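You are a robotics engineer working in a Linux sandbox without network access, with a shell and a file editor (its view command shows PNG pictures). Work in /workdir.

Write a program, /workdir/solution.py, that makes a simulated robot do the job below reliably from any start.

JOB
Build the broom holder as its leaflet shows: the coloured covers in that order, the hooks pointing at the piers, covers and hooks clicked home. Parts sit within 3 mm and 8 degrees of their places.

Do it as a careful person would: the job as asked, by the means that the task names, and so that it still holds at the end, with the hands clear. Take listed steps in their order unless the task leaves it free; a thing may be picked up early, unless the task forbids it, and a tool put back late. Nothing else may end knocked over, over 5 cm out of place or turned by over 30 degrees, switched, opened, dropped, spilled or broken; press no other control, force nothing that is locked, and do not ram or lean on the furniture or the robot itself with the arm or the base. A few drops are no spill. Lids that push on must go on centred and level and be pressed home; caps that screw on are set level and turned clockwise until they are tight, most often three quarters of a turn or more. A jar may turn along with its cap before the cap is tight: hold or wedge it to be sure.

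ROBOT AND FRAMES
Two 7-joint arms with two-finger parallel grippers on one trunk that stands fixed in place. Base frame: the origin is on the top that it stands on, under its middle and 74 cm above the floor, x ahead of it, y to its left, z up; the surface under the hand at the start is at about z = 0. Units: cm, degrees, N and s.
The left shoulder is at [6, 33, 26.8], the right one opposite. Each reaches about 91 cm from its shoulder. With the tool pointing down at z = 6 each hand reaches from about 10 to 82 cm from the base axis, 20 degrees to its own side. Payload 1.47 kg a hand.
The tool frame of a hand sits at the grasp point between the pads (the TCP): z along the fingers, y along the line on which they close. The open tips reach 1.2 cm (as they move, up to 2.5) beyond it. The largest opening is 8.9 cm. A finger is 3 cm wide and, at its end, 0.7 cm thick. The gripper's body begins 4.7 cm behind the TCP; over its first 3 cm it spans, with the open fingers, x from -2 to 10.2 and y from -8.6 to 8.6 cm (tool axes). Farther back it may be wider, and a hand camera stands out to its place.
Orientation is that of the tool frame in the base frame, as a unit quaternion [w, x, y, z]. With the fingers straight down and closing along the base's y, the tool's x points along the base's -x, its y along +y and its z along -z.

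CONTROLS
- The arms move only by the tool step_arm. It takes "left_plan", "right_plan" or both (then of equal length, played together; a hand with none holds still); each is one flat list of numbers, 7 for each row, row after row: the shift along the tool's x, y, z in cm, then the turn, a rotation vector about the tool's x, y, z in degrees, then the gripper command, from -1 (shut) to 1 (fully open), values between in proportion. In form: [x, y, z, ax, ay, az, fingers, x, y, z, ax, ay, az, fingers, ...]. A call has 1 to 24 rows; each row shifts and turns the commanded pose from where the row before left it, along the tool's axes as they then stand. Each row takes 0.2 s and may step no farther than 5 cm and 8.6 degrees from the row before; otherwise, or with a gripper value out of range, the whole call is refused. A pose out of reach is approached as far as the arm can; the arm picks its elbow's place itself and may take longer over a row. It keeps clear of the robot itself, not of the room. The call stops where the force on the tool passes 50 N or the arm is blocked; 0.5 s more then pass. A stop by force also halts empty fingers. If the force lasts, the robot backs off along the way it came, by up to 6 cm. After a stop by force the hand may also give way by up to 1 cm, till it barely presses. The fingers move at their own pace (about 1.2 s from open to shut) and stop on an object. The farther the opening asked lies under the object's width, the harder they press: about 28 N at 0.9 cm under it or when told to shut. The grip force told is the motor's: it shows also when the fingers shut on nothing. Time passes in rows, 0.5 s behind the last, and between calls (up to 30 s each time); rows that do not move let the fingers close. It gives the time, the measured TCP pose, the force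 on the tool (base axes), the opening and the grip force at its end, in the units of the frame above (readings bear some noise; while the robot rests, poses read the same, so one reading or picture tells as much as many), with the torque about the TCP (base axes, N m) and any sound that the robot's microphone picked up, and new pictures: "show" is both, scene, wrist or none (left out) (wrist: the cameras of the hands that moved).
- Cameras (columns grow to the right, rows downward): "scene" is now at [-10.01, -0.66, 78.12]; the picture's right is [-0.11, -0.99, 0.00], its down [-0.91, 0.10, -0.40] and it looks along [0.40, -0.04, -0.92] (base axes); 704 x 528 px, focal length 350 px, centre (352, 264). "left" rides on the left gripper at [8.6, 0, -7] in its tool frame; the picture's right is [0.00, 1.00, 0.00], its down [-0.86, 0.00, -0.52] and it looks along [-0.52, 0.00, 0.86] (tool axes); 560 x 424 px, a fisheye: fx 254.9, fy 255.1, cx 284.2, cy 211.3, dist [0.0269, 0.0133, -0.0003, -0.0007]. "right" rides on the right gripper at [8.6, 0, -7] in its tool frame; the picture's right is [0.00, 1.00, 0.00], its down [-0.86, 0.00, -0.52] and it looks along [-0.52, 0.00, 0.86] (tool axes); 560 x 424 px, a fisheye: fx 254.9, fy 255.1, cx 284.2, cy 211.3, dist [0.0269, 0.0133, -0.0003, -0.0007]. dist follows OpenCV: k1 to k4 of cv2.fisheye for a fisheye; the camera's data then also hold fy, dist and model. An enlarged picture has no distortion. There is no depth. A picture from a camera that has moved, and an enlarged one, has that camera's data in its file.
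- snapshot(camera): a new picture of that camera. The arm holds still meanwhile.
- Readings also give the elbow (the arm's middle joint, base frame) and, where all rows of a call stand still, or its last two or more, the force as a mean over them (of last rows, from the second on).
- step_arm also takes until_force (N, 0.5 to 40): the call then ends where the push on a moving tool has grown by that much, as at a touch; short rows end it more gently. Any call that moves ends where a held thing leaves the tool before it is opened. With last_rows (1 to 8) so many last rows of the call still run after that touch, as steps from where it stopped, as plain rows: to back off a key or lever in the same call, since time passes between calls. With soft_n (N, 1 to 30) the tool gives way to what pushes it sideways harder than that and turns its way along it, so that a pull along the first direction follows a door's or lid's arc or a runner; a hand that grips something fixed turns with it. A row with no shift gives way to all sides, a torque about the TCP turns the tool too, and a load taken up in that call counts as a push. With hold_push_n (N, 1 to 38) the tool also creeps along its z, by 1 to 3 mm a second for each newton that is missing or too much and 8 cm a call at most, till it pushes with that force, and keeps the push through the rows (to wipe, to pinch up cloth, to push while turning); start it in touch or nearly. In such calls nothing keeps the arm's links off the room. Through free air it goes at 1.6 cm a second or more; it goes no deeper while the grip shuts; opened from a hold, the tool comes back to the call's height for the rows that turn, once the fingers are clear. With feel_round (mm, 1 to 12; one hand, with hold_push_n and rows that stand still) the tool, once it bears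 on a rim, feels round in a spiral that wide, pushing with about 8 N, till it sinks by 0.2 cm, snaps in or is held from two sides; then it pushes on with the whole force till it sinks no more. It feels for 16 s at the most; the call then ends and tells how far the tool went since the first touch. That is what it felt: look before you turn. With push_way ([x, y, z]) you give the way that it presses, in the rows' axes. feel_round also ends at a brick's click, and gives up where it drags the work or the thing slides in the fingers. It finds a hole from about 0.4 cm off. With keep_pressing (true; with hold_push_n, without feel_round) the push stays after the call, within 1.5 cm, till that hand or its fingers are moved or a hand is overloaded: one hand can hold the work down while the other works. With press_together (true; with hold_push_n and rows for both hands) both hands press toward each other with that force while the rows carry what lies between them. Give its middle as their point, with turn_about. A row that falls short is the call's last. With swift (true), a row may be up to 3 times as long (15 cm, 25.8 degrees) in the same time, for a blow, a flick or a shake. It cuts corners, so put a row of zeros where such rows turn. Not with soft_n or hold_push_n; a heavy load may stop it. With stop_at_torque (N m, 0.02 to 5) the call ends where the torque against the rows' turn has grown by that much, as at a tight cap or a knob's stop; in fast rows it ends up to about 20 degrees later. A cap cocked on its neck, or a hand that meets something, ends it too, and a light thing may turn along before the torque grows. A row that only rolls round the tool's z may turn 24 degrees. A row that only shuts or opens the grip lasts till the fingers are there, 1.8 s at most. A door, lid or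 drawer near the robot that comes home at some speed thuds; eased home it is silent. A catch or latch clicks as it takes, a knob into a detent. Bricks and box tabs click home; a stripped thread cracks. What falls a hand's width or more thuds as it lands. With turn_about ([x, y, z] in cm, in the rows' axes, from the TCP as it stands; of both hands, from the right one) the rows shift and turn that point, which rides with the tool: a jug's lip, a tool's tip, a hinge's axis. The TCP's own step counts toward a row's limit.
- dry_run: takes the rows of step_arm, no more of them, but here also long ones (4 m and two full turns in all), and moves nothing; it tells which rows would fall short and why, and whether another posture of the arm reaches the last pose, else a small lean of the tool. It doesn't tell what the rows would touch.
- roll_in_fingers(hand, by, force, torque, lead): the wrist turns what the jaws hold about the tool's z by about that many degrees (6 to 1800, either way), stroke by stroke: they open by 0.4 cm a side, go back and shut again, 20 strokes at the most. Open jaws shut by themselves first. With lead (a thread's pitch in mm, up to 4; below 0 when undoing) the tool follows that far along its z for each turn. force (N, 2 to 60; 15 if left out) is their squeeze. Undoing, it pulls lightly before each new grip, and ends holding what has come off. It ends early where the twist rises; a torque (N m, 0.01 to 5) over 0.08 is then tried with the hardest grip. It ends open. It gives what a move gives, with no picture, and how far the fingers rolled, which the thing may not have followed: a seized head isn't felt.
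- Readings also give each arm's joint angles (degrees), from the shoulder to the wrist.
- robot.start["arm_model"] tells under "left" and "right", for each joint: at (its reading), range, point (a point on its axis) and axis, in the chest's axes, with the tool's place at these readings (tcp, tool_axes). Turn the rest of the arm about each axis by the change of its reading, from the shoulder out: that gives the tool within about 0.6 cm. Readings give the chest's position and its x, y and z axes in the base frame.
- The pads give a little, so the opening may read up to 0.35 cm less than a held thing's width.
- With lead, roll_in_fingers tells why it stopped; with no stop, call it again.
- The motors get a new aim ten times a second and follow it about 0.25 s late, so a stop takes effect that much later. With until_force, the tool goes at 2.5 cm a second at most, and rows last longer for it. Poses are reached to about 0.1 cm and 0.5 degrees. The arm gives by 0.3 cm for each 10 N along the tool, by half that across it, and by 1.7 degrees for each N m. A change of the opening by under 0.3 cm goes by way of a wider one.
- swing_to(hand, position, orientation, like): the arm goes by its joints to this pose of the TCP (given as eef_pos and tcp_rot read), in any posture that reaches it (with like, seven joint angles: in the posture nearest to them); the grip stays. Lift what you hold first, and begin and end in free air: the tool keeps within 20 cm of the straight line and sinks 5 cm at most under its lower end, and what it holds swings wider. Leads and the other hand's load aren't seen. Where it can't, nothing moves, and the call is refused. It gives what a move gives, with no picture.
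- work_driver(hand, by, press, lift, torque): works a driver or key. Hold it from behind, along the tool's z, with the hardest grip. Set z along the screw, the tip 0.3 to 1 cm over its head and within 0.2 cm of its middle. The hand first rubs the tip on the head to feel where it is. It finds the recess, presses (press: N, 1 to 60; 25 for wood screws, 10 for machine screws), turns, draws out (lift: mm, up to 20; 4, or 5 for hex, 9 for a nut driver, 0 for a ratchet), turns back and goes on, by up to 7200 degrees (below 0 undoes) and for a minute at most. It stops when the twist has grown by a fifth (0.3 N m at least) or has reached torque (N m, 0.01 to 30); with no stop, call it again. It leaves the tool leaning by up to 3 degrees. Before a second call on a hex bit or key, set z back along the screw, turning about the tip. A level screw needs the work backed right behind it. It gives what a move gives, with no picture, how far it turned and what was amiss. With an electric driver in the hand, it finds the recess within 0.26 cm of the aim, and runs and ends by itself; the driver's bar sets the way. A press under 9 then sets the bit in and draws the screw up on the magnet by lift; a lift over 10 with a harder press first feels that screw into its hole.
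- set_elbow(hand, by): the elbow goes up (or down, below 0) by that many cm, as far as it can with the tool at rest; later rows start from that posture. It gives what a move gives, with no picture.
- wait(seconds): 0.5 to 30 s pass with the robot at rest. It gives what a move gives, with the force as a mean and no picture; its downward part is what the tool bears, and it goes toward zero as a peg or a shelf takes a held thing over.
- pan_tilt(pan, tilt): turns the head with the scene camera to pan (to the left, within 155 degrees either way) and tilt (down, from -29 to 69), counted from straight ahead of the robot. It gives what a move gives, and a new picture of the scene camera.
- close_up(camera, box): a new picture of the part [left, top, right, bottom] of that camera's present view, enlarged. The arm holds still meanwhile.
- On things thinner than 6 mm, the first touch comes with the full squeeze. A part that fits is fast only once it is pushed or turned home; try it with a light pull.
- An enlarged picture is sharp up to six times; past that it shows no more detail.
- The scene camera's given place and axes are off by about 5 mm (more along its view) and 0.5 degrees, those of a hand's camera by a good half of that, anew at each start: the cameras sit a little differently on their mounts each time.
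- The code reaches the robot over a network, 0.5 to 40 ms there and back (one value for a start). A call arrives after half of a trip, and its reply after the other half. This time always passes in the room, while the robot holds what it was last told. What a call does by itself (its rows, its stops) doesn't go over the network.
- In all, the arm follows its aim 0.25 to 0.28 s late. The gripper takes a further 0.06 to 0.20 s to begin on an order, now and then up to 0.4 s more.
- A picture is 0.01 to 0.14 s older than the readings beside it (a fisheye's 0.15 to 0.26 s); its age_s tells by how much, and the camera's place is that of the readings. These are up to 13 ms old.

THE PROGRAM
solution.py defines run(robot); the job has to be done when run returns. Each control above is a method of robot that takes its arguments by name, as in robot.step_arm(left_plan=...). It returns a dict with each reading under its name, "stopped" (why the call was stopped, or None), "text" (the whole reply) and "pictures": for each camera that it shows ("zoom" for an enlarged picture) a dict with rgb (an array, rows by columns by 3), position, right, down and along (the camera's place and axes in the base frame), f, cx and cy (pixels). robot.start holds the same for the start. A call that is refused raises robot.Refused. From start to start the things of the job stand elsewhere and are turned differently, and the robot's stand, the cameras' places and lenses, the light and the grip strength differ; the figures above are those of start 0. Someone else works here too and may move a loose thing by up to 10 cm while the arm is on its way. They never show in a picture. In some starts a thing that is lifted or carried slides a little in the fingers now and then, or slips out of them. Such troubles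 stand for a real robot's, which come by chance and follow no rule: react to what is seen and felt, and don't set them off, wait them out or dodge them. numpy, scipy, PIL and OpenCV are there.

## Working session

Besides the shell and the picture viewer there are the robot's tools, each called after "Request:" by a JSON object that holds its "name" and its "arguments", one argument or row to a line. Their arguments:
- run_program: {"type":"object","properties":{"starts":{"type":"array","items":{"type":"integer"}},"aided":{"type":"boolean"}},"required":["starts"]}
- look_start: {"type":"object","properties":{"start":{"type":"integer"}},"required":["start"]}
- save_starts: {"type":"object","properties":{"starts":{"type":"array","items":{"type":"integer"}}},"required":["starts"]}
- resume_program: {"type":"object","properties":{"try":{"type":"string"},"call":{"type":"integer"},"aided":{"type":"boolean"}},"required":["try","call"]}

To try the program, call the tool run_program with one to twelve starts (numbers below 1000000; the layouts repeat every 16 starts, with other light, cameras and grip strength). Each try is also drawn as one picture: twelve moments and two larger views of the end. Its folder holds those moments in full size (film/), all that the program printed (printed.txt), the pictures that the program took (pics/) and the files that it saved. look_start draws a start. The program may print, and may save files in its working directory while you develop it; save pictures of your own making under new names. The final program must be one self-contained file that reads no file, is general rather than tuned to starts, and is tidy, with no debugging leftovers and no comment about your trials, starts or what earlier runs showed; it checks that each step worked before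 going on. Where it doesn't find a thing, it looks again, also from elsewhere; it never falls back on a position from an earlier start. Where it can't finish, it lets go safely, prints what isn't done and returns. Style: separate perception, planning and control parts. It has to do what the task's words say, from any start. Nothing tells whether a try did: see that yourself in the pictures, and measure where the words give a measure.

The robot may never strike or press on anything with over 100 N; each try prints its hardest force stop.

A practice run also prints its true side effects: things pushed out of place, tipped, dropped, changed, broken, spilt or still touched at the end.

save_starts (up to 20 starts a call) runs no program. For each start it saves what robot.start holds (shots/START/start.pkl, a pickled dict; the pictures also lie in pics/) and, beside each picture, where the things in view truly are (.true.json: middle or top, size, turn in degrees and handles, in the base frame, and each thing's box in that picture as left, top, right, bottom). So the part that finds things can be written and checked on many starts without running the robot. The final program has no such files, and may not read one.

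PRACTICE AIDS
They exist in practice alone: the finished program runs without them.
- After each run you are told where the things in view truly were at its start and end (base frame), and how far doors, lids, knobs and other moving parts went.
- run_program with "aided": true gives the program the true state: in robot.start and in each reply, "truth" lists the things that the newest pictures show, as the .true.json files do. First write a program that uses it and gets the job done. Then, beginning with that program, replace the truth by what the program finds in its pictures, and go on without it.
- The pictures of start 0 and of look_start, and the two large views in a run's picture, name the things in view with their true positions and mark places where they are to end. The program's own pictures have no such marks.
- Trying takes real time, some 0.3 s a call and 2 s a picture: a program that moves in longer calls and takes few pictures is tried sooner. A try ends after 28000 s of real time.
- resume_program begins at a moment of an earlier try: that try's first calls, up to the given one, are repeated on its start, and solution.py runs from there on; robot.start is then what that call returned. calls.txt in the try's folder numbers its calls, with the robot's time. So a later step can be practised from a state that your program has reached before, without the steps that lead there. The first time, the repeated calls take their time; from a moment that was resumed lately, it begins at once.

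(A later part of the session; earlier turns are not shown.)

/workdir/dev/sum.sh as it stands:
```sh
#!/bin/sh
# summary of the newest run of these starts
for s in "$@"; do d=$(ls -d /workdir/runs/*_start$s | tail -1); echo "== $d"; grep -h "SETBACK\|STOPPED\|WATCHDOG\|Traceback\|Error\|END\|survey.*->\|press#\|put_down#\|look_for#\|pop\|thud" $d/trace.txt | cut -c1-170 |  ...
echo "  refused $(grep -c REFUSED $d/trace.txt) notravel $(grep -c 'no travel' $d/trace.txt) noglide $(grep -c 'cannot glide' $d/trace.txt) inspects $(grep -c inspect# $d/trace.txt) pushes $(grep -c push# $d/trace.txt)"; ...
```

Request:
{"name": "run_program", "arguments": {
  "starts": [235,238,239],
  "aided": true
}}

```text
start 235: the program ran to its end; ended at 1804 s after 1123 calls; force stops 0; side effects: none; picture: runs/028_start235/film.png
truly, at the start (base frame, cm): holder rail middle [32.8, -4.0, 3.5], turned -90.0 degrees; steel axle middle [23.3, 35.1, 2.9], turned -90.0 degrees; rubber roller middle [14.3, 12.4, 1.4], turned -127.0 degrees; steel axle middle [23.3, 30.7, 2.9], turned -90.0 degrees; rubber roller middle [32.7, 34.9, 1.8], turned -89.0 degrees; steel axle middle [23.3, 26.3, 2.9], turned -90.0 degrees; rubber roller middle [25.7, 40.9, 1.4], turned 89.0 degrees; steel axle middle [23.3, 21.9, 2.9], turned -90.0 degrees; rubber roller middle [43.5, -4.2, 1.4], turned 177.0 degrees; red cover middle [43.1, -40.9, 1.0], turned 86.0 degrees; yellow cover middle [39.4, -32.3, 1.0], turned 111.0 degrees; green cover middle [35.3, -40.7, 1.0], turned -90.0 degrees; blue cover middle [32.4, -29.1, 1.0], turned -1.0 degrees; cloth hook middle [21.5, -20.6, 2.3], turned -18.0 degrees; cloth hook middle [15.0, -32.2, 0.7], turned 19.0 degrees; cloth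 hook middle [20.2, -40.6, 2.7], turned -68.0 degrees
truly, at the end (base frame, cm): holder rail middle [33.0, -4.1, 3.5], turned -90.0 degrees; rubber roller middle [34.4, -9.1, 4.6], turned -162.0 degrees; rubber roller middle [34.5, -1.0, 4.6], turned -78.0 degrees; steel axle middle [34.5, -17.1, 4.5], turned -180.0 degrees; rubber roller middle [34.4, 7.0, 4.6], turned 99.0 degrees; rubber roller middle [34.5, -17.1, 4.6], turned 145.0 degrees; red cover middle [34.4, 5.4, 6.6], turned 90.0 degrees; yellow cover middle [34.4, -2.6, 6.6], turned 90.0 degrees; green cover middle [34.4, -10.6, 6.6], turned -90.0 degrees; blue cover middle [34.5, -18.6, 6.6], turned 90.0 degrees; cloth hook middle [30.3, 11.9, 4.4], turned -90.0 degrees; cloth hook middle [15.0, -32.2, 0.7], turned 19.0 degrees; cloth hook middle [30.4, -12.1, 4.4], turned -90.0 degrees; cloth hook middle [30.3, 3.9, 4.4], turned -90.0 degrees; cloth hook middle [30.4, -4.1, 4.4], turned -90.0 degrees; yellow cloth middle [26.9, -60.1, 1.9], its own corners [[36.5, -67.5, 0.1], [32.1, -58.1, 0.1], [15.5, -51.1, 0.1], [29.5, -59.7, 4.6]], 27% lying open
Trying again: the hook was not where it had been.
Trying again: the hook was not where it had been.
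Trying again: no hook is found that can be gripped.
Trying again: no hook is found that can be gripped.
Trying again: no hook is found that can be gripped.
Trying again: no hook is found that can be gripped.
Trying again: no hook is found that can be gripped.
Trying again: no hook is found that can be gripped.
Trying again: no hook is found that can be gripped.
Trying again: no hook is found that can be gripped.
Not done: 1 of the hooks are not fitted.

start 238: the program ran to its end; ended at 810 s after 517 calls; force stops 0; side effects: none; picture: runs/028_start238/film.png
truly, at the start (base frame, cm): holder rail middle [36.9, 9.9, 3.5], turned -87.0 degrees; steel axle middle [28.4, 50.3, 2.9], turned -92.0 degrees; rubber roller middle [43.2, 39.2, 1.8], turned 22.0 degrees; steel axle middle [28.3, 45.9, 2.9], turned -92.0 degrees; rubber roller middle [24.8, 9.6, 1.4], turned -138.0 degrees; steel axle middle [28.2, 41.5, 2.9], turned -92.0 degrees; rubber roller middle [21.1, 23.5, 1.4], turned -42.0 degrees; steel axle middle [28.0, 37.1, 2.9], turned -92.0 degrees; rubber roller middle [46.6, 13.3, 1.4], turned -92.0 degrees; red cover middle [47.3, -25.7, 1.0], turned -90.0 degrees; yellow cover middle [47.5, -6.2, 0.6], turned -68.0 degrees; green cover middle [40.3, -25.7, 1.0], turned -90.0 degrees; blue cover middle [42.1, -17.5, 1.0], turned -23.0 degrees; cloth hook middle [12.3, -10.3, 2.3], turned 61.0 degrees; cloth hook middle [28.2, -21.5, 2.8], turned -90.0 degrees; cloth hook middle [9.4, -14.4, 2.3], turned -66.0 degrees
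truly, at the end (base frame, cm): holder rail middle [37.1, 9.8, 3.5], turned -87.0 degrees; steel axle middle [37.9, 20.8, 4.5], turned -76.0 degrees; rubber roller middle [37.9, 20.8, 4.6], turned -5.0 degrees; steel axle middle [38.8, 4.8, 4.5], turned 124.0 degrees; rubber roller middle [38.3, 12.8, 4.6], turned -142.0 degrees; steel axle middle [38.3, 12.8, 4.5], turned -149.0 degrees; rubber roller middle [39.2, -3.2, 4.6], turned -68.0 degrees; steel axle middle [39.2, -3.2, 4.5], turned -177.0 degrees; rubber roller middle [38.8, 4.8, 4.6], turned -156.0 degrees; red cover middle [37.9, 19.3, 6.6], turned -87.0 degrees; yellow cover middle [38.4, 11.3, 6.6], turned -87.0 degrees; green cover middle [38.8, 3.4, 6.6], turned -87.0 degrees; blue cover middle [39.3, -4.6, 6.6], turned -87.0 degrees; cloth hook middle [34.4, 9.6, 4.4], turned -87.0 degrees; cloth hook middle [34.9, 1.6, 4.4], turned -87.0 degrees; cloth hook middle [33.5, 25.6, 4.4], turned -86.0 degrees

start 239: the program ran to its end; ended at 1534 s after 1009 calls; force stops 0; side effects: none; picture: runs/028_start239/film.png
truly, at the start (base frame, cm): holder rail middle [39.4, 0.1, 3.5], turned -88.0 degrees; steel axle middle [25.8, 41.7, 2.9], turned -91.0 degrees; rubber roller middle [34.6, 46.7, 1.4], turned 92.0 degrees; steel axle middle [25.8, 37.3, 2.9], turned -91.0 degrees; rubber roller middle [57.9, 30.2, 1.4], turned -156.0 degrees; steel axle middle [25.7, 32.9, 2.9], turned -91.0 degrees; rubber roller middle [25.0, 19.5, 1.4], turned -1.0 degrees; steel axle middle [25.6, 28.5, 2.9], turned -91.0 degrees; rubber roller middle [48.5, 16.9, 1.4], turned -75.0 degrees; red cover middle [47.8, -38.4, 1.0], turned -93.0 degrees; yellow cover middle [49.3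, -26.6, 1.0], turned 178.0 degrees; green cover middle [40.8, -36.9, 1.0], turned 95.0 degrees; blue cover middle [41.2, -29.6, 1.0], turned -93.0 degrees; cloth hook middle [29.8, -18.7, 0.8], turned 50.0 degrees; cloth hook middle [25.6, -32.2, 2.7], turned 42.0 degrees; cloth hook middle [17.6, -26.5, 2.3], turned 94.0 degrees
truly, at the end (base frame, cm): holder rail middle [39.5, 0.0, 3.5], turned -88.0 degrees; steel axle middle [40.5, 11.1, 4.5], turned 162.0 degrees; rubber roller middle [40.5, 11.1, 4.6], turned 85.0 degrees; steel axle middle [40.8, 3.1, 4.5], turned -157.0 degrees; rubber roller middle [40.8, 3.1, 4.6], turned -125.0 degrees; steel axle middle [41.1, -4.9, 4.5], turned -159.0 degrees; rubber roller middle [41.2, -4.9, 4.6], turned -8.0 degrees; steel axle middle [41.5, -12.9, 4.5], turned -162.0 degrees; rubber roller middle [41.5, -12.9, 4.6], turned -1.0 degrees; red cover middle [40.5, 9.6, 6.6], turned -87.0 degrees; yellow cover middle [40.8, 1.6, 6.6], turned -87.0 degrees; green cover middle [41.2, -6.4, 6.6], turned 92.0 degrees; blue cover middle [41.5, -14.4, 6.6], turned -88.0 degrees; cloth hook middle [37.5, -16.1, 4.4], turned -88.0 degrees; cloth hook middle [36.5, 7.9, 4.4], turned -88.0 degrees; cloth hook middle [36.2, 15.9, 4.4], turned -87.0 degrees
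Trying again: the yellow cover lay too tight to be gripped.
Trying again: there is no way to bring the hook to its place.
Trying again: there is no way to bring the hook to its place.
Trying again: no hook is found that can be gripped.
Trying again: the hook is not seen in its seat.
```

```bash
cd /workdir && N=60 dev/sum.sh 235 239
```

```text
== /workdir/runs/028_start235
[ 366 c168 v52] survey#0 -> rail [32.81 -3.99 -0.  ] -90.0 ['red', 'yellow', 'green', 'blue'] {'axle': 4, 'roller': 4, 'cover': 4, 'hook': 4}
[ 916 c455 v109]   confirm#153 SETBACK the hook was not where it had been [0.1]
[ 916 c455 v109]   pick#152 SETBACK the hook was not where it had been [0.1]
[ 916 c455 v109]  fetch#150 SETBACK the hook was not where it had been [0.1]
[ 916 c455 v109] look_for#154 hook@[ 20.2 -40.6   2.6]
[ 950 c475 v114]   confirm#159 SETBACK the hook was not where it had been [0.29]
[ 950 c475 v114]   pick#158 SETBACK the hook was not where it had been [0.29]
[ 950 c475 v114]  fetch#156 SETBACK the hook was not where it had been [0.29]
[ 950 c475 v114] look_for#160 hook@[ 31.9 -38.8   1.5]
[1052 c521 v123]  put_down#177 right 
[1074 c529 v124] look_for#180 hook@[ 36.  -39.    2.7]
[1144 c562 v132]  fetch#192 SETBACK no hook is found that can be gripped []
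[1323 c650 v160] survey#193 -> rail [32.97 -4.05 -0.  ] -89.8 ['red', 'yellow', 'green', 'blue'] {'axle': 0, 'roller': 0, 'cover': 0, 'hook': 0}
[1323 c650 v160]  fetch#199 SETBACK no hook is found that can be gripped []
[1468 c714 v180] survey#200 -> rail [32.95 -4.07 -0.  ] -89.7 ['red', 'yellow', 'green', 'blue'] {'axle': 0, 'roller': 0, 'cover': 0, 'hook': 0}
[1468 c714 v180]  fetch#204 SETBACK no hook is found that can be gripped []
[1687 c821 v200] survey#205 -> rail [33.   -4.04 -0.  ] -89.8 ['red', 'yellow', 'green', 'blue'] {'axle': 0, 'roller': 0, 'cover': 0, 'hook': 0}
[1687 c821 v200]  fetch#209 SETBACK no hook is found that can be gripped []
[1857 c898 v224] survey#210 -> rail [32.97 -4.06 -0.  ] -89.8 ['red', 'yellow', 'green', 'blue'] {'axle': 0, 'roller': 0, 'cover': 0, 'hook': 0}
[1857 c898 v224]  fetch#215 SETBACK no hook is found that can be gripped []
[1992 c962 v244] survey#216 -> rail [32.96 -4.06 -0.  ] -89.5 ['red', 'yellow', 'green', 'blue'] {'axle': 0, 'roller': 0, 'cover': 0, 'hook': 0}
[1992 c962 v244]  fetch#220 SETBACK no hook is found that can be gripped []
[2097 c1014 v260] survey#221 -> rail [32.96 -4.05 -0.  ] -89.7 ['red', 'yellow', 'green', 'blue'] {'axle': 0, 'roller': 0, 'cover': 0, 'hook': 0}
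[2097 c1014 v260]  fetch#224 SETBACK no hook is found that can be gripped []
[2211 c1077 v280] survey#225 -> rail [33.01 -4.05 -0.  ] -89.7 ['red', 'yellow', 'green', 'blue'] {'axle': 0, 'roller': 0, 'cover': 0, 'hook': 0}
[2211 c1077 v280]  fetch#229 SETBACK no hook is found that can be gripped []
[2248 c1102 v286] WATCHDOG
[2248 c1102 v286] END clicks 8 fitted 16 t 1803.9
  refused 21 notravel 10 noglide 0 inspects 35 pushes 16
== /workdir/runs/028_start239
[ 430 c203 v56] survey#0 -> rail [39.42  0.08 -0.  ] -87.8 ['red', 'yellow', 'green', 'blue'] {'axle': 4, 'roller': 4, 'cover': 4, 'hook': 4}
[ 904 c464 v110]   drag#141 SETBACK the yellow cover lay too tight to be gripped [0.95]
[ 904 c464 v110]  fetch#137 SETBACK the yellow cover lay too tight to be gripped [0.95]
[ 904 c464 v110] look_for#143 yellow cover@[ 46.5 -29.5   0.9]
[1071 c543 v128] press#175 hook@[-16.   -2.7   4.4]
[1091 c553 v129] press#178 yellow cover@[-1.5  1.4  6.6]
[1112 c562 v130] press#181 red cover@[-9.5  1.4  6.6]
[1131 c571 v131] press#184 green cover@[6.5 1.4 6.6]
[1152 c580 v132] press#187 blue cover@[14.5  1.4  6.6]
[1171 c589 v133] press#190 hook@[-16.   -2.7   4.4]
[1192 c598 v134] press#193 yellow cover@[-1.5  1.4  6.6]
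[1213 c607 v135] press#196 red cover@[-9.5  1.4  6.6]
[1236 c616 v136] press#199 green cover@[6.5 1.4 6.6]
[1258 c625 v137] press#202 blue cover@[14.5  1.4  6.6]
[1342 c656 v142] press#215 hook@[-8.  -2.7  4.4]
[1364 c666 v143] press#218 hook@[-8.  -2.7  4.4]
[1432 c695 v148] press#231 hook@[ 0.  -2.7  4.4]
[1455 c705 v149] press#234 hook@[ 0.  -2.7  4.4]
[1503 c722 v151]  put_down#243 right 
[1523 c730 v152] look_for#246 hook@[ 45.  -34.5   1.1]
[1586 c757 v158]  bring#255 SETBACK there is no way to bring the hook to its place []
[1586 c757 v158]  insert#252 SETBACK there is no way to bring the hook to its place [0.29, 0.3, 0.29]
[1586 c757 v158]  bring#257 SETBACK there is no way to bring the hook to its place []
[1586 c757 v158]  insert#256 SETBACK there is no way to bring the hook to its place []
[1586 c757 v158]  put_down#259 right 
[1611 c766 v159] look_for#262 hook@[ 45.  -34.5   1.1]
[1697 c801 v167] press#274 hook@[16.  -2.7  4.4]
[1724 c812 v168] press#277 hook@[16.  -2.7  4.4]
[1746 c821 v169]  fetch#280 SETBACK no hook is found that can be gripped []
[1861 c873 v185] survey#281 -> rail [39.49 -0.   -0.  ] -87.7 ['red', 'yellow', 'green', 'blue'] {'axle': 0, 'roller': 0, 'cover': 0, 'hook': 1}
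[1889 c881 v186]  put_down#288 right 
[1918 c890 v187] look_for#291 hook@[ 45.  -34.5   2.7]
[2009 c931 v197] press#306 hook@[ 8.  -2.7  4.4]
[2030 c941 v198] press#309 hook@[ 8.  -2.7  4.4]
[2071 c963 v204]  check_all#312 SETBACK the hook is not seen in its seat [0.8, 0.81, 0.81]
[2071 c963 v204] look_for#319 hook@[36.2 15.9  4.3]
[2150 c1009 v216] END clicks 9 fitted 17 t 1534.4
  refused 0 notravel 12 noglide 0 inspects 15 pushes 43
```

View /workdir/runs/028_start235/film.png

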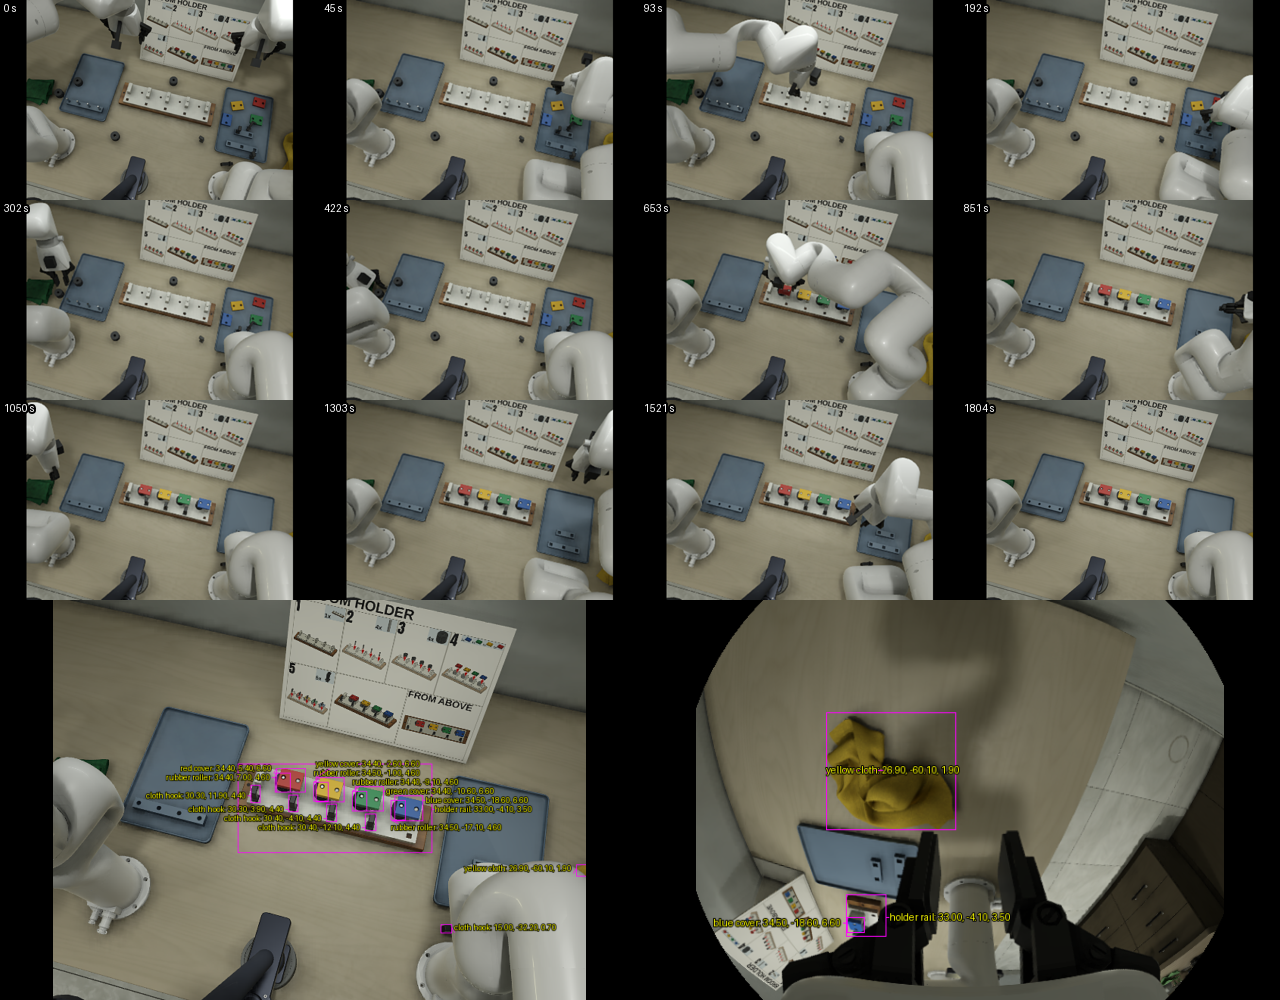

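```bash
cd /workdir && grep -v "touch step_arm\|REFUSED\|confirm#\|pick#" runs/028_start235/trace.txt | cut -c1-200 | head -70; echo ...; grep -v "touch step_arm\|confirm#\|pick#" runs/028_start235/trace.txt | cut -c1-200 | sed -n '/fetch#192/,/survey#205/p' | head -70
```

```text
[   2 c2 v0] survey#0 
[ 159 c68 v20]  inspect#1 [ 15. -32.   2.] black -> [] best 0.00
[ 206 c83 v24]  inspect#2 [ 20.25 -40.75   2.3 ] black -> hook@[ 20.2 -40.6   2.6][1.0] best 0.82
[ 236 c95 v28]  inspect#3 [ 21.5  -21.     2.12] black -> hook@[ 21.5 -20.7   2.3][1.0] best 0.77
[ 265 c107 v32]  inspect#4 [ 31.   -38.25   1.8 ] black -> hook@[ 31.9 -38.8   1.5] hook@[ 28.6 -34.4   2.8][0.33, 0.98] best 0.80
[ 289 c119 v36]  inspect#5 [ 29.75 -12.     3.08] black -> [] best 0.00
[ 309 c131 v40]  inspect#6 [ 19.25 -46.     1.63] black -> [] best 0.00
[ 329 c143 v44]  inspect#7 [ 29.75 -20.     3.11] black -> [] best 0.00
[ 346 c155 v48]  inspect#8 [ 22.25 -46.5    1.94] black -> [] best 0.00
[ 366 c168 v52]  inspect#9 [29.75  4.    3.14] black -> [] best 0.00
[ 366 c168 v52] survey#0 -> rail [32.81 -3.99 -0.  ] -90.0 ['red', 'yellow', 'green', 'blue'] {'axle': 4, 'roller': 4, 'cover': 4, 'hook': 4}
[ 366 c168 v52] fetch#10 axle
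[ 377 c173 v52]  approach#11 axle@[23.3 35.2  2.8]  -> left grip(w0.8 c0.52) at[23.9  35.37  5.13] tilt30
[ 391 c178 v53] insert#14 left
[ 395 c180 v53]  bring#15 left  -> T[34.2   7.01  2.  ]
[ 398 c182 v54]  sight_load#16 left -> d[-0.01 -0.01  0.06 -0.01 -0.04  0.  ] share 0.85/0.85 n1 w0.8 tilt30 TRUE [-0.04  0.   -0.02] [0.8, 0.8, 4.9]
[ 400 c183 v55]  sight_rail#17 left -> d[-0.04  0.01 -0.28] share 0.99
[ 405 c185 v55]  push#18 left T[34.44  6.42  6.63] False -> 0.03
[ 412 c189 v56]  sits_home#19  axle@[-11.    1.4   4.4] -> True d[ 0.01  0.01 -0.03 -0.32  0.13 -0.13] share 0.89
[ 412 c189 v56] fetch#20 axle
[ 418 c192 v56]  approach#21 axle@[23.3 30.7  2.8]  -> left grip(w0.8 c0.52) at[23.88 30.52  5.13] tilt30
[ 430 c197 v57] insert#24 left
[ 435 c199 v57]  bring#25 left  -> T[34.18 -0.99  2.  ]
[ 438 c201 v58]  sight_load#26 left -> d[-0.01 -0.    0.08  0.02 -0.07  0.  ] share 0.85/0.85 n1 w0.8 tilt30 TRUE [ 0.01  0.01 -0.1 ] [0.8, 0.8, 4.9]
[ 440 c202 v59]  sight_rail#27 left -> d[ 0.02 -0.03  0.03] share 0.98
[ 445 c204 v59]  push#28 left T[34.43 -1.62  6.77] False -> 0.06
[ 451 c208 v60]  sits_home#29  axle@[-3.   1.4  4.4] -> True d[-0.01  0.   -0.02 -0.24 -0.17 -0.14] share 0.92
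[ 451 c208 v60] fetch#30 axle
[ 458 c211 v60]  approach#31 axle@[23.3 26.3  2.8]  -> left grip(w0.8 c0.52) at[23.88 26.08  5.13] tilt30
[ 470 c216 v61] insert#34 left
[ 473 c218 v61]  bring#35 left  -> T[ 34.14 -17.02   2.  ]
[ 477 c220 v62]  sight_load#36 left -> d[-0.    0.    0.05  0.01 -0.01 -0.  ] share 0.84/0.84 n1 w0.8 tilt30 TRUE [-0.06  0.04 -0.09] [0.8, 0.8, 4.9]
[ 478 c221 v63]  sight_rail#37 left -> d[0.05 0.01 0.15] share 0.96
[ 483 c223 v63]  push#38 left T[ 34.02 -17.57   6.62] False -> 0.08
[ 490 c227 v64]  sits_home#39  axle@[13.   1.4  4.4] -> True d[-0.02  0.01 -0.05 -0.17 -0.19  0.01] share 0.94
[ 490 c227 v64] fetch#40 axle
[ 495 c230 v64]  approach#41 axle@[23.3 21.9  2.8]  -> left grip(w0.8 c0.53) at[23.51 21.71  5.08] tilt15
[ 508 c235 v65] insert#44 left
[ 511 c237 v65]  bring#45 left  -> T[34.23 -9.01  2.  ]
[ 514 c239 v66]  sight_load#46 left -> d[-0.01  0.    0.01  0.02 -0.11  0.  ] share 0.89/0.89 n1 w0.8 tilt15 TRUE [-0.04  0.    0.03] [0.8, 0.8, 4.9]
[ 515 c240 v67]  sight_rail#47 left -> d[ 0.02 -0.02 -0.07] share 0.93
[ 520 c242 v67]  push#48 left T[34.26 -9.31  6.61] False -> -0.01
[ 525 c246 v68]  sits_home#49  axle@[5.  1.4 4.4] -> True d[-0.01  0.01 -0.   -0.26 -0.22 -0.03] share 0.78
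[ 525 c246 v68] fetch#50 roller
[ 532 c250 v68]  approach#51 roller@[25.8 40.8  1.4]  -> left grip(w3.4 c0.70) at[25.86 41.44  3.01] tilt30
[ 545 c255 v69] insert#54 left
[ 548 c257 v69]  bring#55 left  -> T[34.28  6.97  3.2 ]
[ 551 c259 v70]  sight_load#56 left -> d[ 0.    0.    0.   -0.17  0.03 -0.  ] share 0.98/0.98 n1 w3.2 tilt30 TRUE [-0.01 -0.02  0.01] [3.3, 3.3, 2.7]
[ 552 c260 v71]  sight_rail#57 left -> d[-0.08  0.02  0.  ] share 0.91
[ 558 c262 v71]  push#58 left T[34.2   7.58  6.12] False -> -0.03
[ 563 c266 v72]  sits_home#59  roller@[-11.    1.4   4.6] -> True d[ 0.01  0.06  0.09 -1.13  0.13 -0.02] share 0.79
[ 563 c266 v72] fetch#60 roller
[ 566 c269 v72]  approach#61 roller@[32.7 34.9  1.8]  -> left grip(w3.4 c0.57) at[32.7  34.89  3.11] tilt0
[ 579 c274 v73] insert#64 left
[ 581 c276 v73]  bring#65 left  -> T[34.18 -1.01  3.2 ]
[ 583 c278 v74]  sight_load#66 left -> d[ 0.    0.    0.02 -0.41  0.04  0.  ] share 0.96/0.96 n1 w3.2 tilt0 TRUE [ 0.   -0.03 -0.  ] [3.3, 3.3, 2.7]
[ 585 c279 v75]  sight_rail#67 left -> d[0.06 0.01 0.15] share 0.95
[ 592 c281 v75]  push#68 left T[34.23 -1.02  5.96] False -> -0.01
[ 597 c285 v76]  sits_home#69  roller@[-3.   1.4  4.6] -> True d[ 0.02  0.06  0.01 -1.1   0.09 -0.04] share 0.93
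[ 597 c285 v76] fetch#70 roller
[ 602 c288 v76]  approach#71 roller@[14.3 12.4  1.4]  -> left grip(w3.4 c0.65) at[14.57 12.01  2.91] tilt15
[ 615 c293 v77] insert#74 left
[ 618 c295 v77]  bring#75 left  -> T[34.24 -9.    3.2 ]
[ 621 c297 v78]  sight_load#76 left -> d[-0.    0.03 -0.02  1.67 -0.01 -0.  ] share 0.90/0.90 n1 w3.2 tilt15 TRUE [-0.06 -0.03 -0.01] [3.3, 3.3, 2.7]
[ 622 c298 v79]  sight_rail#77 left -> d[-0.   -0.05 -0.03] share 0.91
[ 630 c300 v79]  push#78 left T[34.24 -9.41  6.11] False -> 0.01
[ 636 c304 v80]  sits_home#79  roller@[5.  1.4 4.6] -> True d[-0.02 -0.03  0.01  0.83 -0.19  0.11] share 0.92
[ 636 c304 v80] fetch#80 roller
[ 639 c307 v80]  approach#81 roller@[43.5 -4.2  1.4]  -> left grip(w3.4 c0.57) at[43.47 -4.19  2.71] tilt0
[ 649 c312 v81] insert#84 left
...
[1144 c562 v132] fetch#192 hook
[1144 c562 v132]  fetch#192 SETBACK no hook is found that can be gripped []
[1144 c562 v132] survey#193 
[1222 c602 v144]  inspect#194 [ 14.75 -31.5    1.91] black -> [] best 0.00
[1251 c614 v148]  inspect#195 [33.   12.    2.55] black -> [] best 0.32
[1278 c626 v152]  inspect#196 [ 30.   -20.     3.18] black -> [] best 0.00
[1299 c638 v156]  inspect#197 [ 28.   -41.25   1.98] black -> [] best 0.00
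[1323 c650 v160]  inspect#198 [ 22.75 -37.5    2.15] black -> [] best 0.00
[1323 c650 v160] survey#193 -> rail [32.97 -4.05 -0.  ] -89.8 ['red', 'yellow', 'green', 'blue'] {'axle': 0, 'roller': 0, 'cover': 0, 'hook': 0}
[1323 c650 v160] fetch#199 hook
[1323 c650 v160]  fetch#199 SETBACK no hook is found that can be gripped []
[1323 c650 v160] survey#200 
[1404 c689 v172]  inspect#201 [ 15.25 -32.75   1.89] black -> [] best 0.00
[1437 c701 v176]  inspect#202 [ 23.  -44.    2.1] black -> [] best 0.00
[1468 c714 v180]  inspect#203 [33.   11.5   2.31] black -> [] best 0.39
[1468 c714 v180] survey#200 -> rail [32.95 -4.07 -0.  ] -89.7 ['red', 'yellow', 'green', 'blue'] {'axle': 0, 'roller': 0, 'cover': 0, 'hook': 0}
[1468 c714 v180] fetch#204 hook
[1468 c714 v180]  fetch#204 SETBACK no hook is found that can be gripped []
[1468 c714 v180] survey#205 
```

```bash
cd /workdir && cat src/i_scout.py src/e_world.py
```

```text
# --------------------------------------------------------------------------
# Control 2: getting about and looking
# --------------------------------------------------------------------------

class Scout:
    """Moves the hands through free air, one at a time, and keeps the knowledge of the table up to date."""

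    # Camera place, heading and lean of the left hand's wide views; the right hand's are their mirror image.
    SURVEY = ((22, 47, 32, 140, 13), (38, 52, 33, 60, 13), (42, 32, 33, 0, 13),
              (42, 8, 35, -15, 25), (22, 24, 32, -140, 13), (22, 3, 33, -160, 13))
    ASIDE = ((0, 0, 0), (-2, 4, -3), (1, -4, -4), (-4, 0, 2))

    def __init__(self, robot):
        self.link = Link(robot)
        self.hands = [Hand(self.link, name) for name in ('left', 'right')]
        self.world = World([hand.arm for hand in self.hands])
        self.busy, self.calibrated, self.surveys = list(self.hands), False, 0

    # ---- getting about

    def rise(self, hand, pace=2.0):
        """Lift the hand straight up to its travelling height."""
        lowest = carry(hand.tool, hand.riders())[:, 2].min()
        if lowest < CRUISE - 1.5:
            hand.glide(shift(0, 0, CRUISE - lowest) @ hand.aim, pace)

    def go(self, hand, goal, posture=None):
        """Bring a hand to a pose in free air, with the other hand out of its way; tells whether it got there."""
        for other in [other for other in self.busy if other is not hand]:
            self.park(other)
        self.busy = [hand]
        return self.fly(hand, goal, posture)

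    def fly(self, hand, goal, posture=None):
        self.rise(hand)
        air = airspace(self.world, hand)
        if posture is None and air.least(goal[None], hand.riders(), 3.0)[0] > 2.0:
            posture = next((q for _, _, (q,) in in_reach(hand, [[goal]], [0.0], self.world)), None)
        return posture is not None and (hand.travel(goal, posture, air) or hand.retreat(air) and hand.travel(goal, posture, air))

    def park(self, hand):
        for x, y in ((14, 72), (22, 67), (30, 62), (34, 57)):
            if self.fly(hand, shift(x, hand.side * y, 30) @ facing_down(hand.side * 80)):
                break
        self.busy = [other for other in self.busy if other is not hand]

    def look(self, hand, point, radius, count, distance=20.0, taken=()):
        """Views of a point from several sides: enlarged to a radius round it, or whole if that is None."""
        views = []
        for _ in range(count):
            for pose, posture in itertools.islice(look_poses(hand, self.world, point, distance, [*taken, *views]), 6):
                if self.go(hand, pose, posture):
                    views.append(hand.view(point, radius) if radius else hand.view())
                    break
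        return views

    def nearest_first(self, point):
        """The hands, with the one first that is better placed for a point."""
        return sorted(self.hands, key=lambda hand: np.linalg.norm(point - hand.arm.foot) - 25 * (hand in self.busy))

    # ---- finding things

    def wide_views(self, hand):
        """Whole pictures of the hand's side of the table, from other places at each survey."""
        views, aside = [], self.ASIDE[(self.surveys - 1) % len(self.ASIDE)]
        for x, y, z, camera_heading, lean in self.SURVEY:
            place = np.array([x, hand.side * y, z]) + aside
            if self.go(hand, camera_at(hand, place, facing_down(hand.side * camera_heading, lean))):
                views.append(hand.view())
        return views

    def rail_views(self, hand):
        """Enlarged views of the rail from all sides."""
        views = []
        for x in (0, -8, 8, 0):
            views += self.look(hand, carry(self.world.rail, (x, 0, PLATE_Z)), 14, 1, 26.0, views)
        return views

    def first_survey(self):
        """Find the leaflet, the rail and the trays, and fit the cameras to them; gives the wide views."""
        world, taken = self.world, {hand: self.wide_views(hand) for hand in self.hands}
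        wide = [view for views in taken.values() for view in views]
        learn_table_hue(wide)
        world.leaflet = seen(find_leaflet(TopView(wide, world.fixtures)), 'leaflet')
        top = TopView(wide, world.tall_things())
        world.rail = seen(find_rail(top), 'rail')
        for hand in self.hands[::-1]:
            taken[hand] += self.rail_views(hand)
            starts = [align_rail([view], RAIL, world.rail, 2.0)[:1] for view in taken[hand]]
            (world.rail,), share = calibrate(taken[hand], [RAIL], [world.rail], starts)
            if share < 0.55:
                raise Setback('the rail does not match its pictures')
        trays = seen(find_trays(top), 'trays')
        for views in taken.values():
            (world.rail, *trays), _ = calibrate(views, [RAIL, *TRAYS], [world.rail, *trays])
        self.calibrated = True
        return wide

    def survey(self):
        """Look over the whole table with both hands, and find everything anew."""
        world = self.world
        self.surveys += 1
        views = [view for hand in self.hands for view in self.wide_views(hand)] if self.calibrated else self.first_survey()
        world.leaflet = fit_shape(views, LEAFLET, world.leaflet, level_doubt(1, 0.05, 2), (0.8, 0.4, 0.2))[0]
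        world.order = world.order or seen(read_leaflet(views, world.leaflet), 'order of the covers')
        top = TopView(views, world.tall_things())
        world.rail, share = align_rail(views, world.assembly(), world.rail, 1.0)
        if share < 0.45:
            world.rail = seen(find_rail(top, world.assembly(), world.rail), 'rail')
        world.trays = seen(find_trays(top), 'trays')
        world.take_stock(top)
        self.complete_stock(top)

    def complete_stock(self, top):
        """Look closely at the places where the parts may be that are still lacking."""
        world = self.world
        for material in MATERIALS:
            for spot in world.hiding_places(top, material) if world.sought(material) else ():
                if world.sought(material) and not any(solid.clearance(spot) < 1.8 for solid in world.lying()):
                    self.inspect(spot, material)

    def inspect(self, point, material):
        """Look at a spot from all sides, and note the lacking parts of this material that lie there."""
        world, views = self.world, []
        for hand in self.nearest_first(point):
            if len(views) < 3:
                views += self.look(hand, point, 5.5, 4 - len(views), taken=views)
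        world.allow_for_cloth(views, point, material)
        if len(views) > 1 and world.sought(material):
            for kind, T in find_parts(views, world.sought(material), MATERIALS[material][0], point, world.near(point, 10)):
                world.add(Part(kind, T, material * (kind is COVERS)))
                if not world.sought(material):
                    break

    def sight_rail(self, hand):
        """Measure where the rail is now; gives the move by which it was off."""
        world = self.world
        rail, share = align_rail([hand.view()], world.assembly(), world.rail, 0.8)
        if share < 0.52:
            views = self.look(hand, world.rail[:3, 3], None, 3, 30.0)
            world.rail = seen(find_rail(TopView(views, world.tall_things()), world.assembly(), world.rail), 'rail')
            raise Setback('the rail was not where it had been')
        move, world.rail = rail @ inverse(world.rail), rail
        return move

    def begin(self):
        """Draw both hands up and back, away from the leaflet."""
        for hand in self.hands:
            x, y, z = hand.tool[:3, 3]
            hand.glide(shift(min(38 - x, 0), 0, max(29 - z, 0)) @ hand.aim, 4.0)


def seen(finding, name):
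    if finding is None:
        raise Setback(f'the {name} could not be made out')
    return finding


# --------------------------------------------------------------------------
# Perception 3: what is known of the table
# --------------------------------------------------------------------------

@dataclass(eq=False)
class Part:
    """A loose part and its pose, or a fitted one and its pose in the rail's frame."""

    kind: Kind
    pose: np.ndarray
    colour: str = ''

    @property
    def name(self):
        return f'{self.colour} {self.kind.name}'.strip()

    @property
    def material(self):
        return self.colour or ('steel' if self.kind is AXLES else 'black')

    @property
    def middle(self):
        return carry(self.pose, self.kind.shape.middle)

    @property
    def solids(self):
        return placed(self.kind.shape.solids, self.pose)


class World:
    """The poses of everything on the table."""

    def __init__(self, arms):
        self.fixtures = HEAD_STAND + [solid for arm in arms for solid in arm.column]
        self.keep_outs = [arm.keep_out for arm in arms]
        self.leaflet = self.rail = self.order = None
        self.trays, self.cloths, self.loose, self.fitted = [], [], [], []

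    def seats_for(self, kind, colour=''):
        """The empty seats for such a part, in the rail's frame."""
        taken = [part.pose for part in self.fitted if part.kind is kind]
        return [seat for k, seat in enumerate(kind.seats)
                if (not colour or self.order[k] == colour) and all(gap(seat, T)[0] > 2 for T in taken)]

    def lacking(self, kind, colour=''):
        """How many more such parts are needed than are known."""
        return len(self.seats_for(kind, colour)) - sum(part.kind is kind and part.colour == colour for part in self.loose)

    def sought(self, material):
        """The kinds of this material of which parts are lacking."""
        return [kind for kind in MATERIALS[material][1] if self.lacking(kind, material * (kind is COVERS)) > 0]

    def add(self, part):
        """Note a part, unless it is not needed or is known already; one that sits in a seat counts as fitted."""
        known = self.lying() + placed([s for other in self.fitted if other.kind is part.kind for s in other.solids], self.rail)
        if self.lacking(part.kind, part.colour) <= 0 or any(solid.clearance(part.middle) < 0.3 for solid in known):
            return
        seats = [seat for seat in self.seats_for(part.kind, part.colour) if alike(part.kind, part.pose, self.rail @ seat, 0.25, 6)]
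        if seats:
            self.fitted.append(Part(part.kind, seats[0], part.colour))
        else:
            self.loose.append(part)

    def room(self):
        """The walls, the shelf and the leaflet; till that is found, it is taken to stand as near as it can."""
        if self.leaflet is None:
            anywhere = Solid([[x, y, z] for x, z in ((0, 0), (15, 26), (20, 26), (20, 0)) for y in (-90, 90)])
            return placed(ROOM + [anywhere], shift(42, 14, 0))
        return placed(ROOM + LEAFLET.solids, self.leaflet)

    def tall_things(self):
        """All that stands up from the table, but for the job's things."""
        return self.fixtures + [solid for solid in self.room() if solid.corners[:, 2].min() < 10]

    def assembly(self):
        """The rail with all that is fitted to it, as one shape."""
        tops = [(carry(part.pose, COVER_TOP), Z, 0) for part in self.fitted if part.kind is COVERS]
        return Shape(RAIL.solids + [solid for part in self.fitted for solid in part.solids], None, RAIL.marks + tops)

    def on_rail(self, without=None):
        return placed([solid for part in self.fitted if part is not without for solid in part.solids], self.rail)

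    def lying(self, without=None):
        return [solid for part in self.loose if part is not without for solid in part.solids]

    def furnishings(self):
        return [solid for shape, T in zip((RAIL, *TRAYS), (self.rail, *self.trays)) for solid in placed(shape.solids, T)]

    def solids(self, without=None):
        """Everything hard whose shape is known."""
        return self.tall_things() + self.furnishings() + self.on_rail(without) + self.lying(without)

    def near(self, point, radius, without=None):
        """The solids that come within a radius of a point."""
        return [solid for solid in self.solids(without) if solid.clearance(point) < radius]

    def floor(self, point):
        """The height of the rail's plate, of the tray's floor or of the table under a point."""
        levels = [(self.rail, PLATE_HALF, PLATE_Z)] + [(T, TRAY_HALF, TRAY_FLOOR) for T in self.trays]
        return next((z for T, half, z in levels if (np.abs(carry(inverse(T), point)[:2]) < half).all()), 0.0)

    def in_cloth(self, points):
        """How deep the points lie in a cloth's hull; below 0, how far from it, up to 6 cm."""
        return -Obstacles(self.cloths).clearance(points, 6.0, table=False)

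    def behind_cloth(self, point, eyes):
        """For each of the eyes, how much (0 to 1) a cloth is in the way of its sight of a point."""
        return (self.in_cloth(point + np.arange(1, 5)[:, None, None] * unit(eyes - point)) > 0).mean(0)

    def allow_for_cloth(self, views, point, material):
        if material not in CLOTH_COLOURS and self.in_cloth(point) > -5:
            for view in views:
                veil_cloth(view)

    def open_table(self, top):
        """The cells of a top view, away from its rear edge, on which no known part and nothing tall is."""
        taken = top.footprint(self.tall_things() + self.lying(), 1.2) | top.footprint(self.on_rail(), 0.5)
        return ~taken & (top.cells[..., 0] > top.CORNER[0] + 2)

    def hiding_places(self, top, material):
        """Points round which a lacking part of this material may be, the likeliest first."""
        free = self.open_table(top)
        if material != 'steel':
            return find_spots(top, material, free, 10)
        busy = [solid for solid in self.furnishings() if solid.corners[:, 2].max() > TRAY_RIM + 0.1] + self.cloths
        along_rail = list(carry(self.rail, [(x, 0, 4.5) for x in range(-18, 19, 6)]))
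        along_rack = list(carry(self.trays[0], [(RACK_X, y, 2.5) for y in (-4.4, 4.4)]))
        return find_spots(top, material, free & ~top.footprint(busy, 1.0), 4) + along_rack + along_rail

    def take_stock(self, top):
        """Find the cloths, the parts that still lie where they were, and those that stand as they are laid out."""
        before, self.loose = self.loose, []
        self.cloths = find_cloths(top, self.open_table(top) & ~top.footprint(self.furnishings()))
        for part in before:
            T, share = fit_shape(top.views, part.kind.shape, part.pose, level_doubt(0.1, 0.02, 2), (0.25, 0.15))
            if share > 0.4 and gap(T, part.pose)[0] < 0.3:
                self.add(part)
        self.add_level(top.views, AXLES, [self.trays[0] @ shift(RACK_X, y, 0) for y in RACK_AXLE_YS], 0.3)
        for colour, layer in zip(COLOURS, top.layers(1.2, *COLOURS)):
            guesses = top.rectangles(layer * self.open_table(top), (2.4, 1.9), 1.0, np.arange(0, 180, 10), 4, 0.2)
            self.add_level(top.views, COVERS, guesses, 1.0, colour)
        spots = find_spots(top, 'black', self.open_table(top), 16)
        self.add_level(top.views, ROLLERS, [shift(*spot[:2], 0) for spot in spots], 1.0)

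    def add_level(self, views, kind, guesses, radius, colour=''):
        """Note the parts that stand level within a radius of some guesses."""
        fits = []
        for guess in guesses:
            guess = slid(views, kind.shape, shift(0, 0, self.floor(guess[:3, 3])) @ guess, radius)
            fits.append(fit_shape(views, kind.shape, guess, level_doubt(radius, 0.01, 8), (0.5 * radius, 0.3, 0.2)))
        for T, share in sorted(fits, key=lambda fit: -fit[1]):
            if share > 0.48:
                self.add(Part(kind, T, colour))
```

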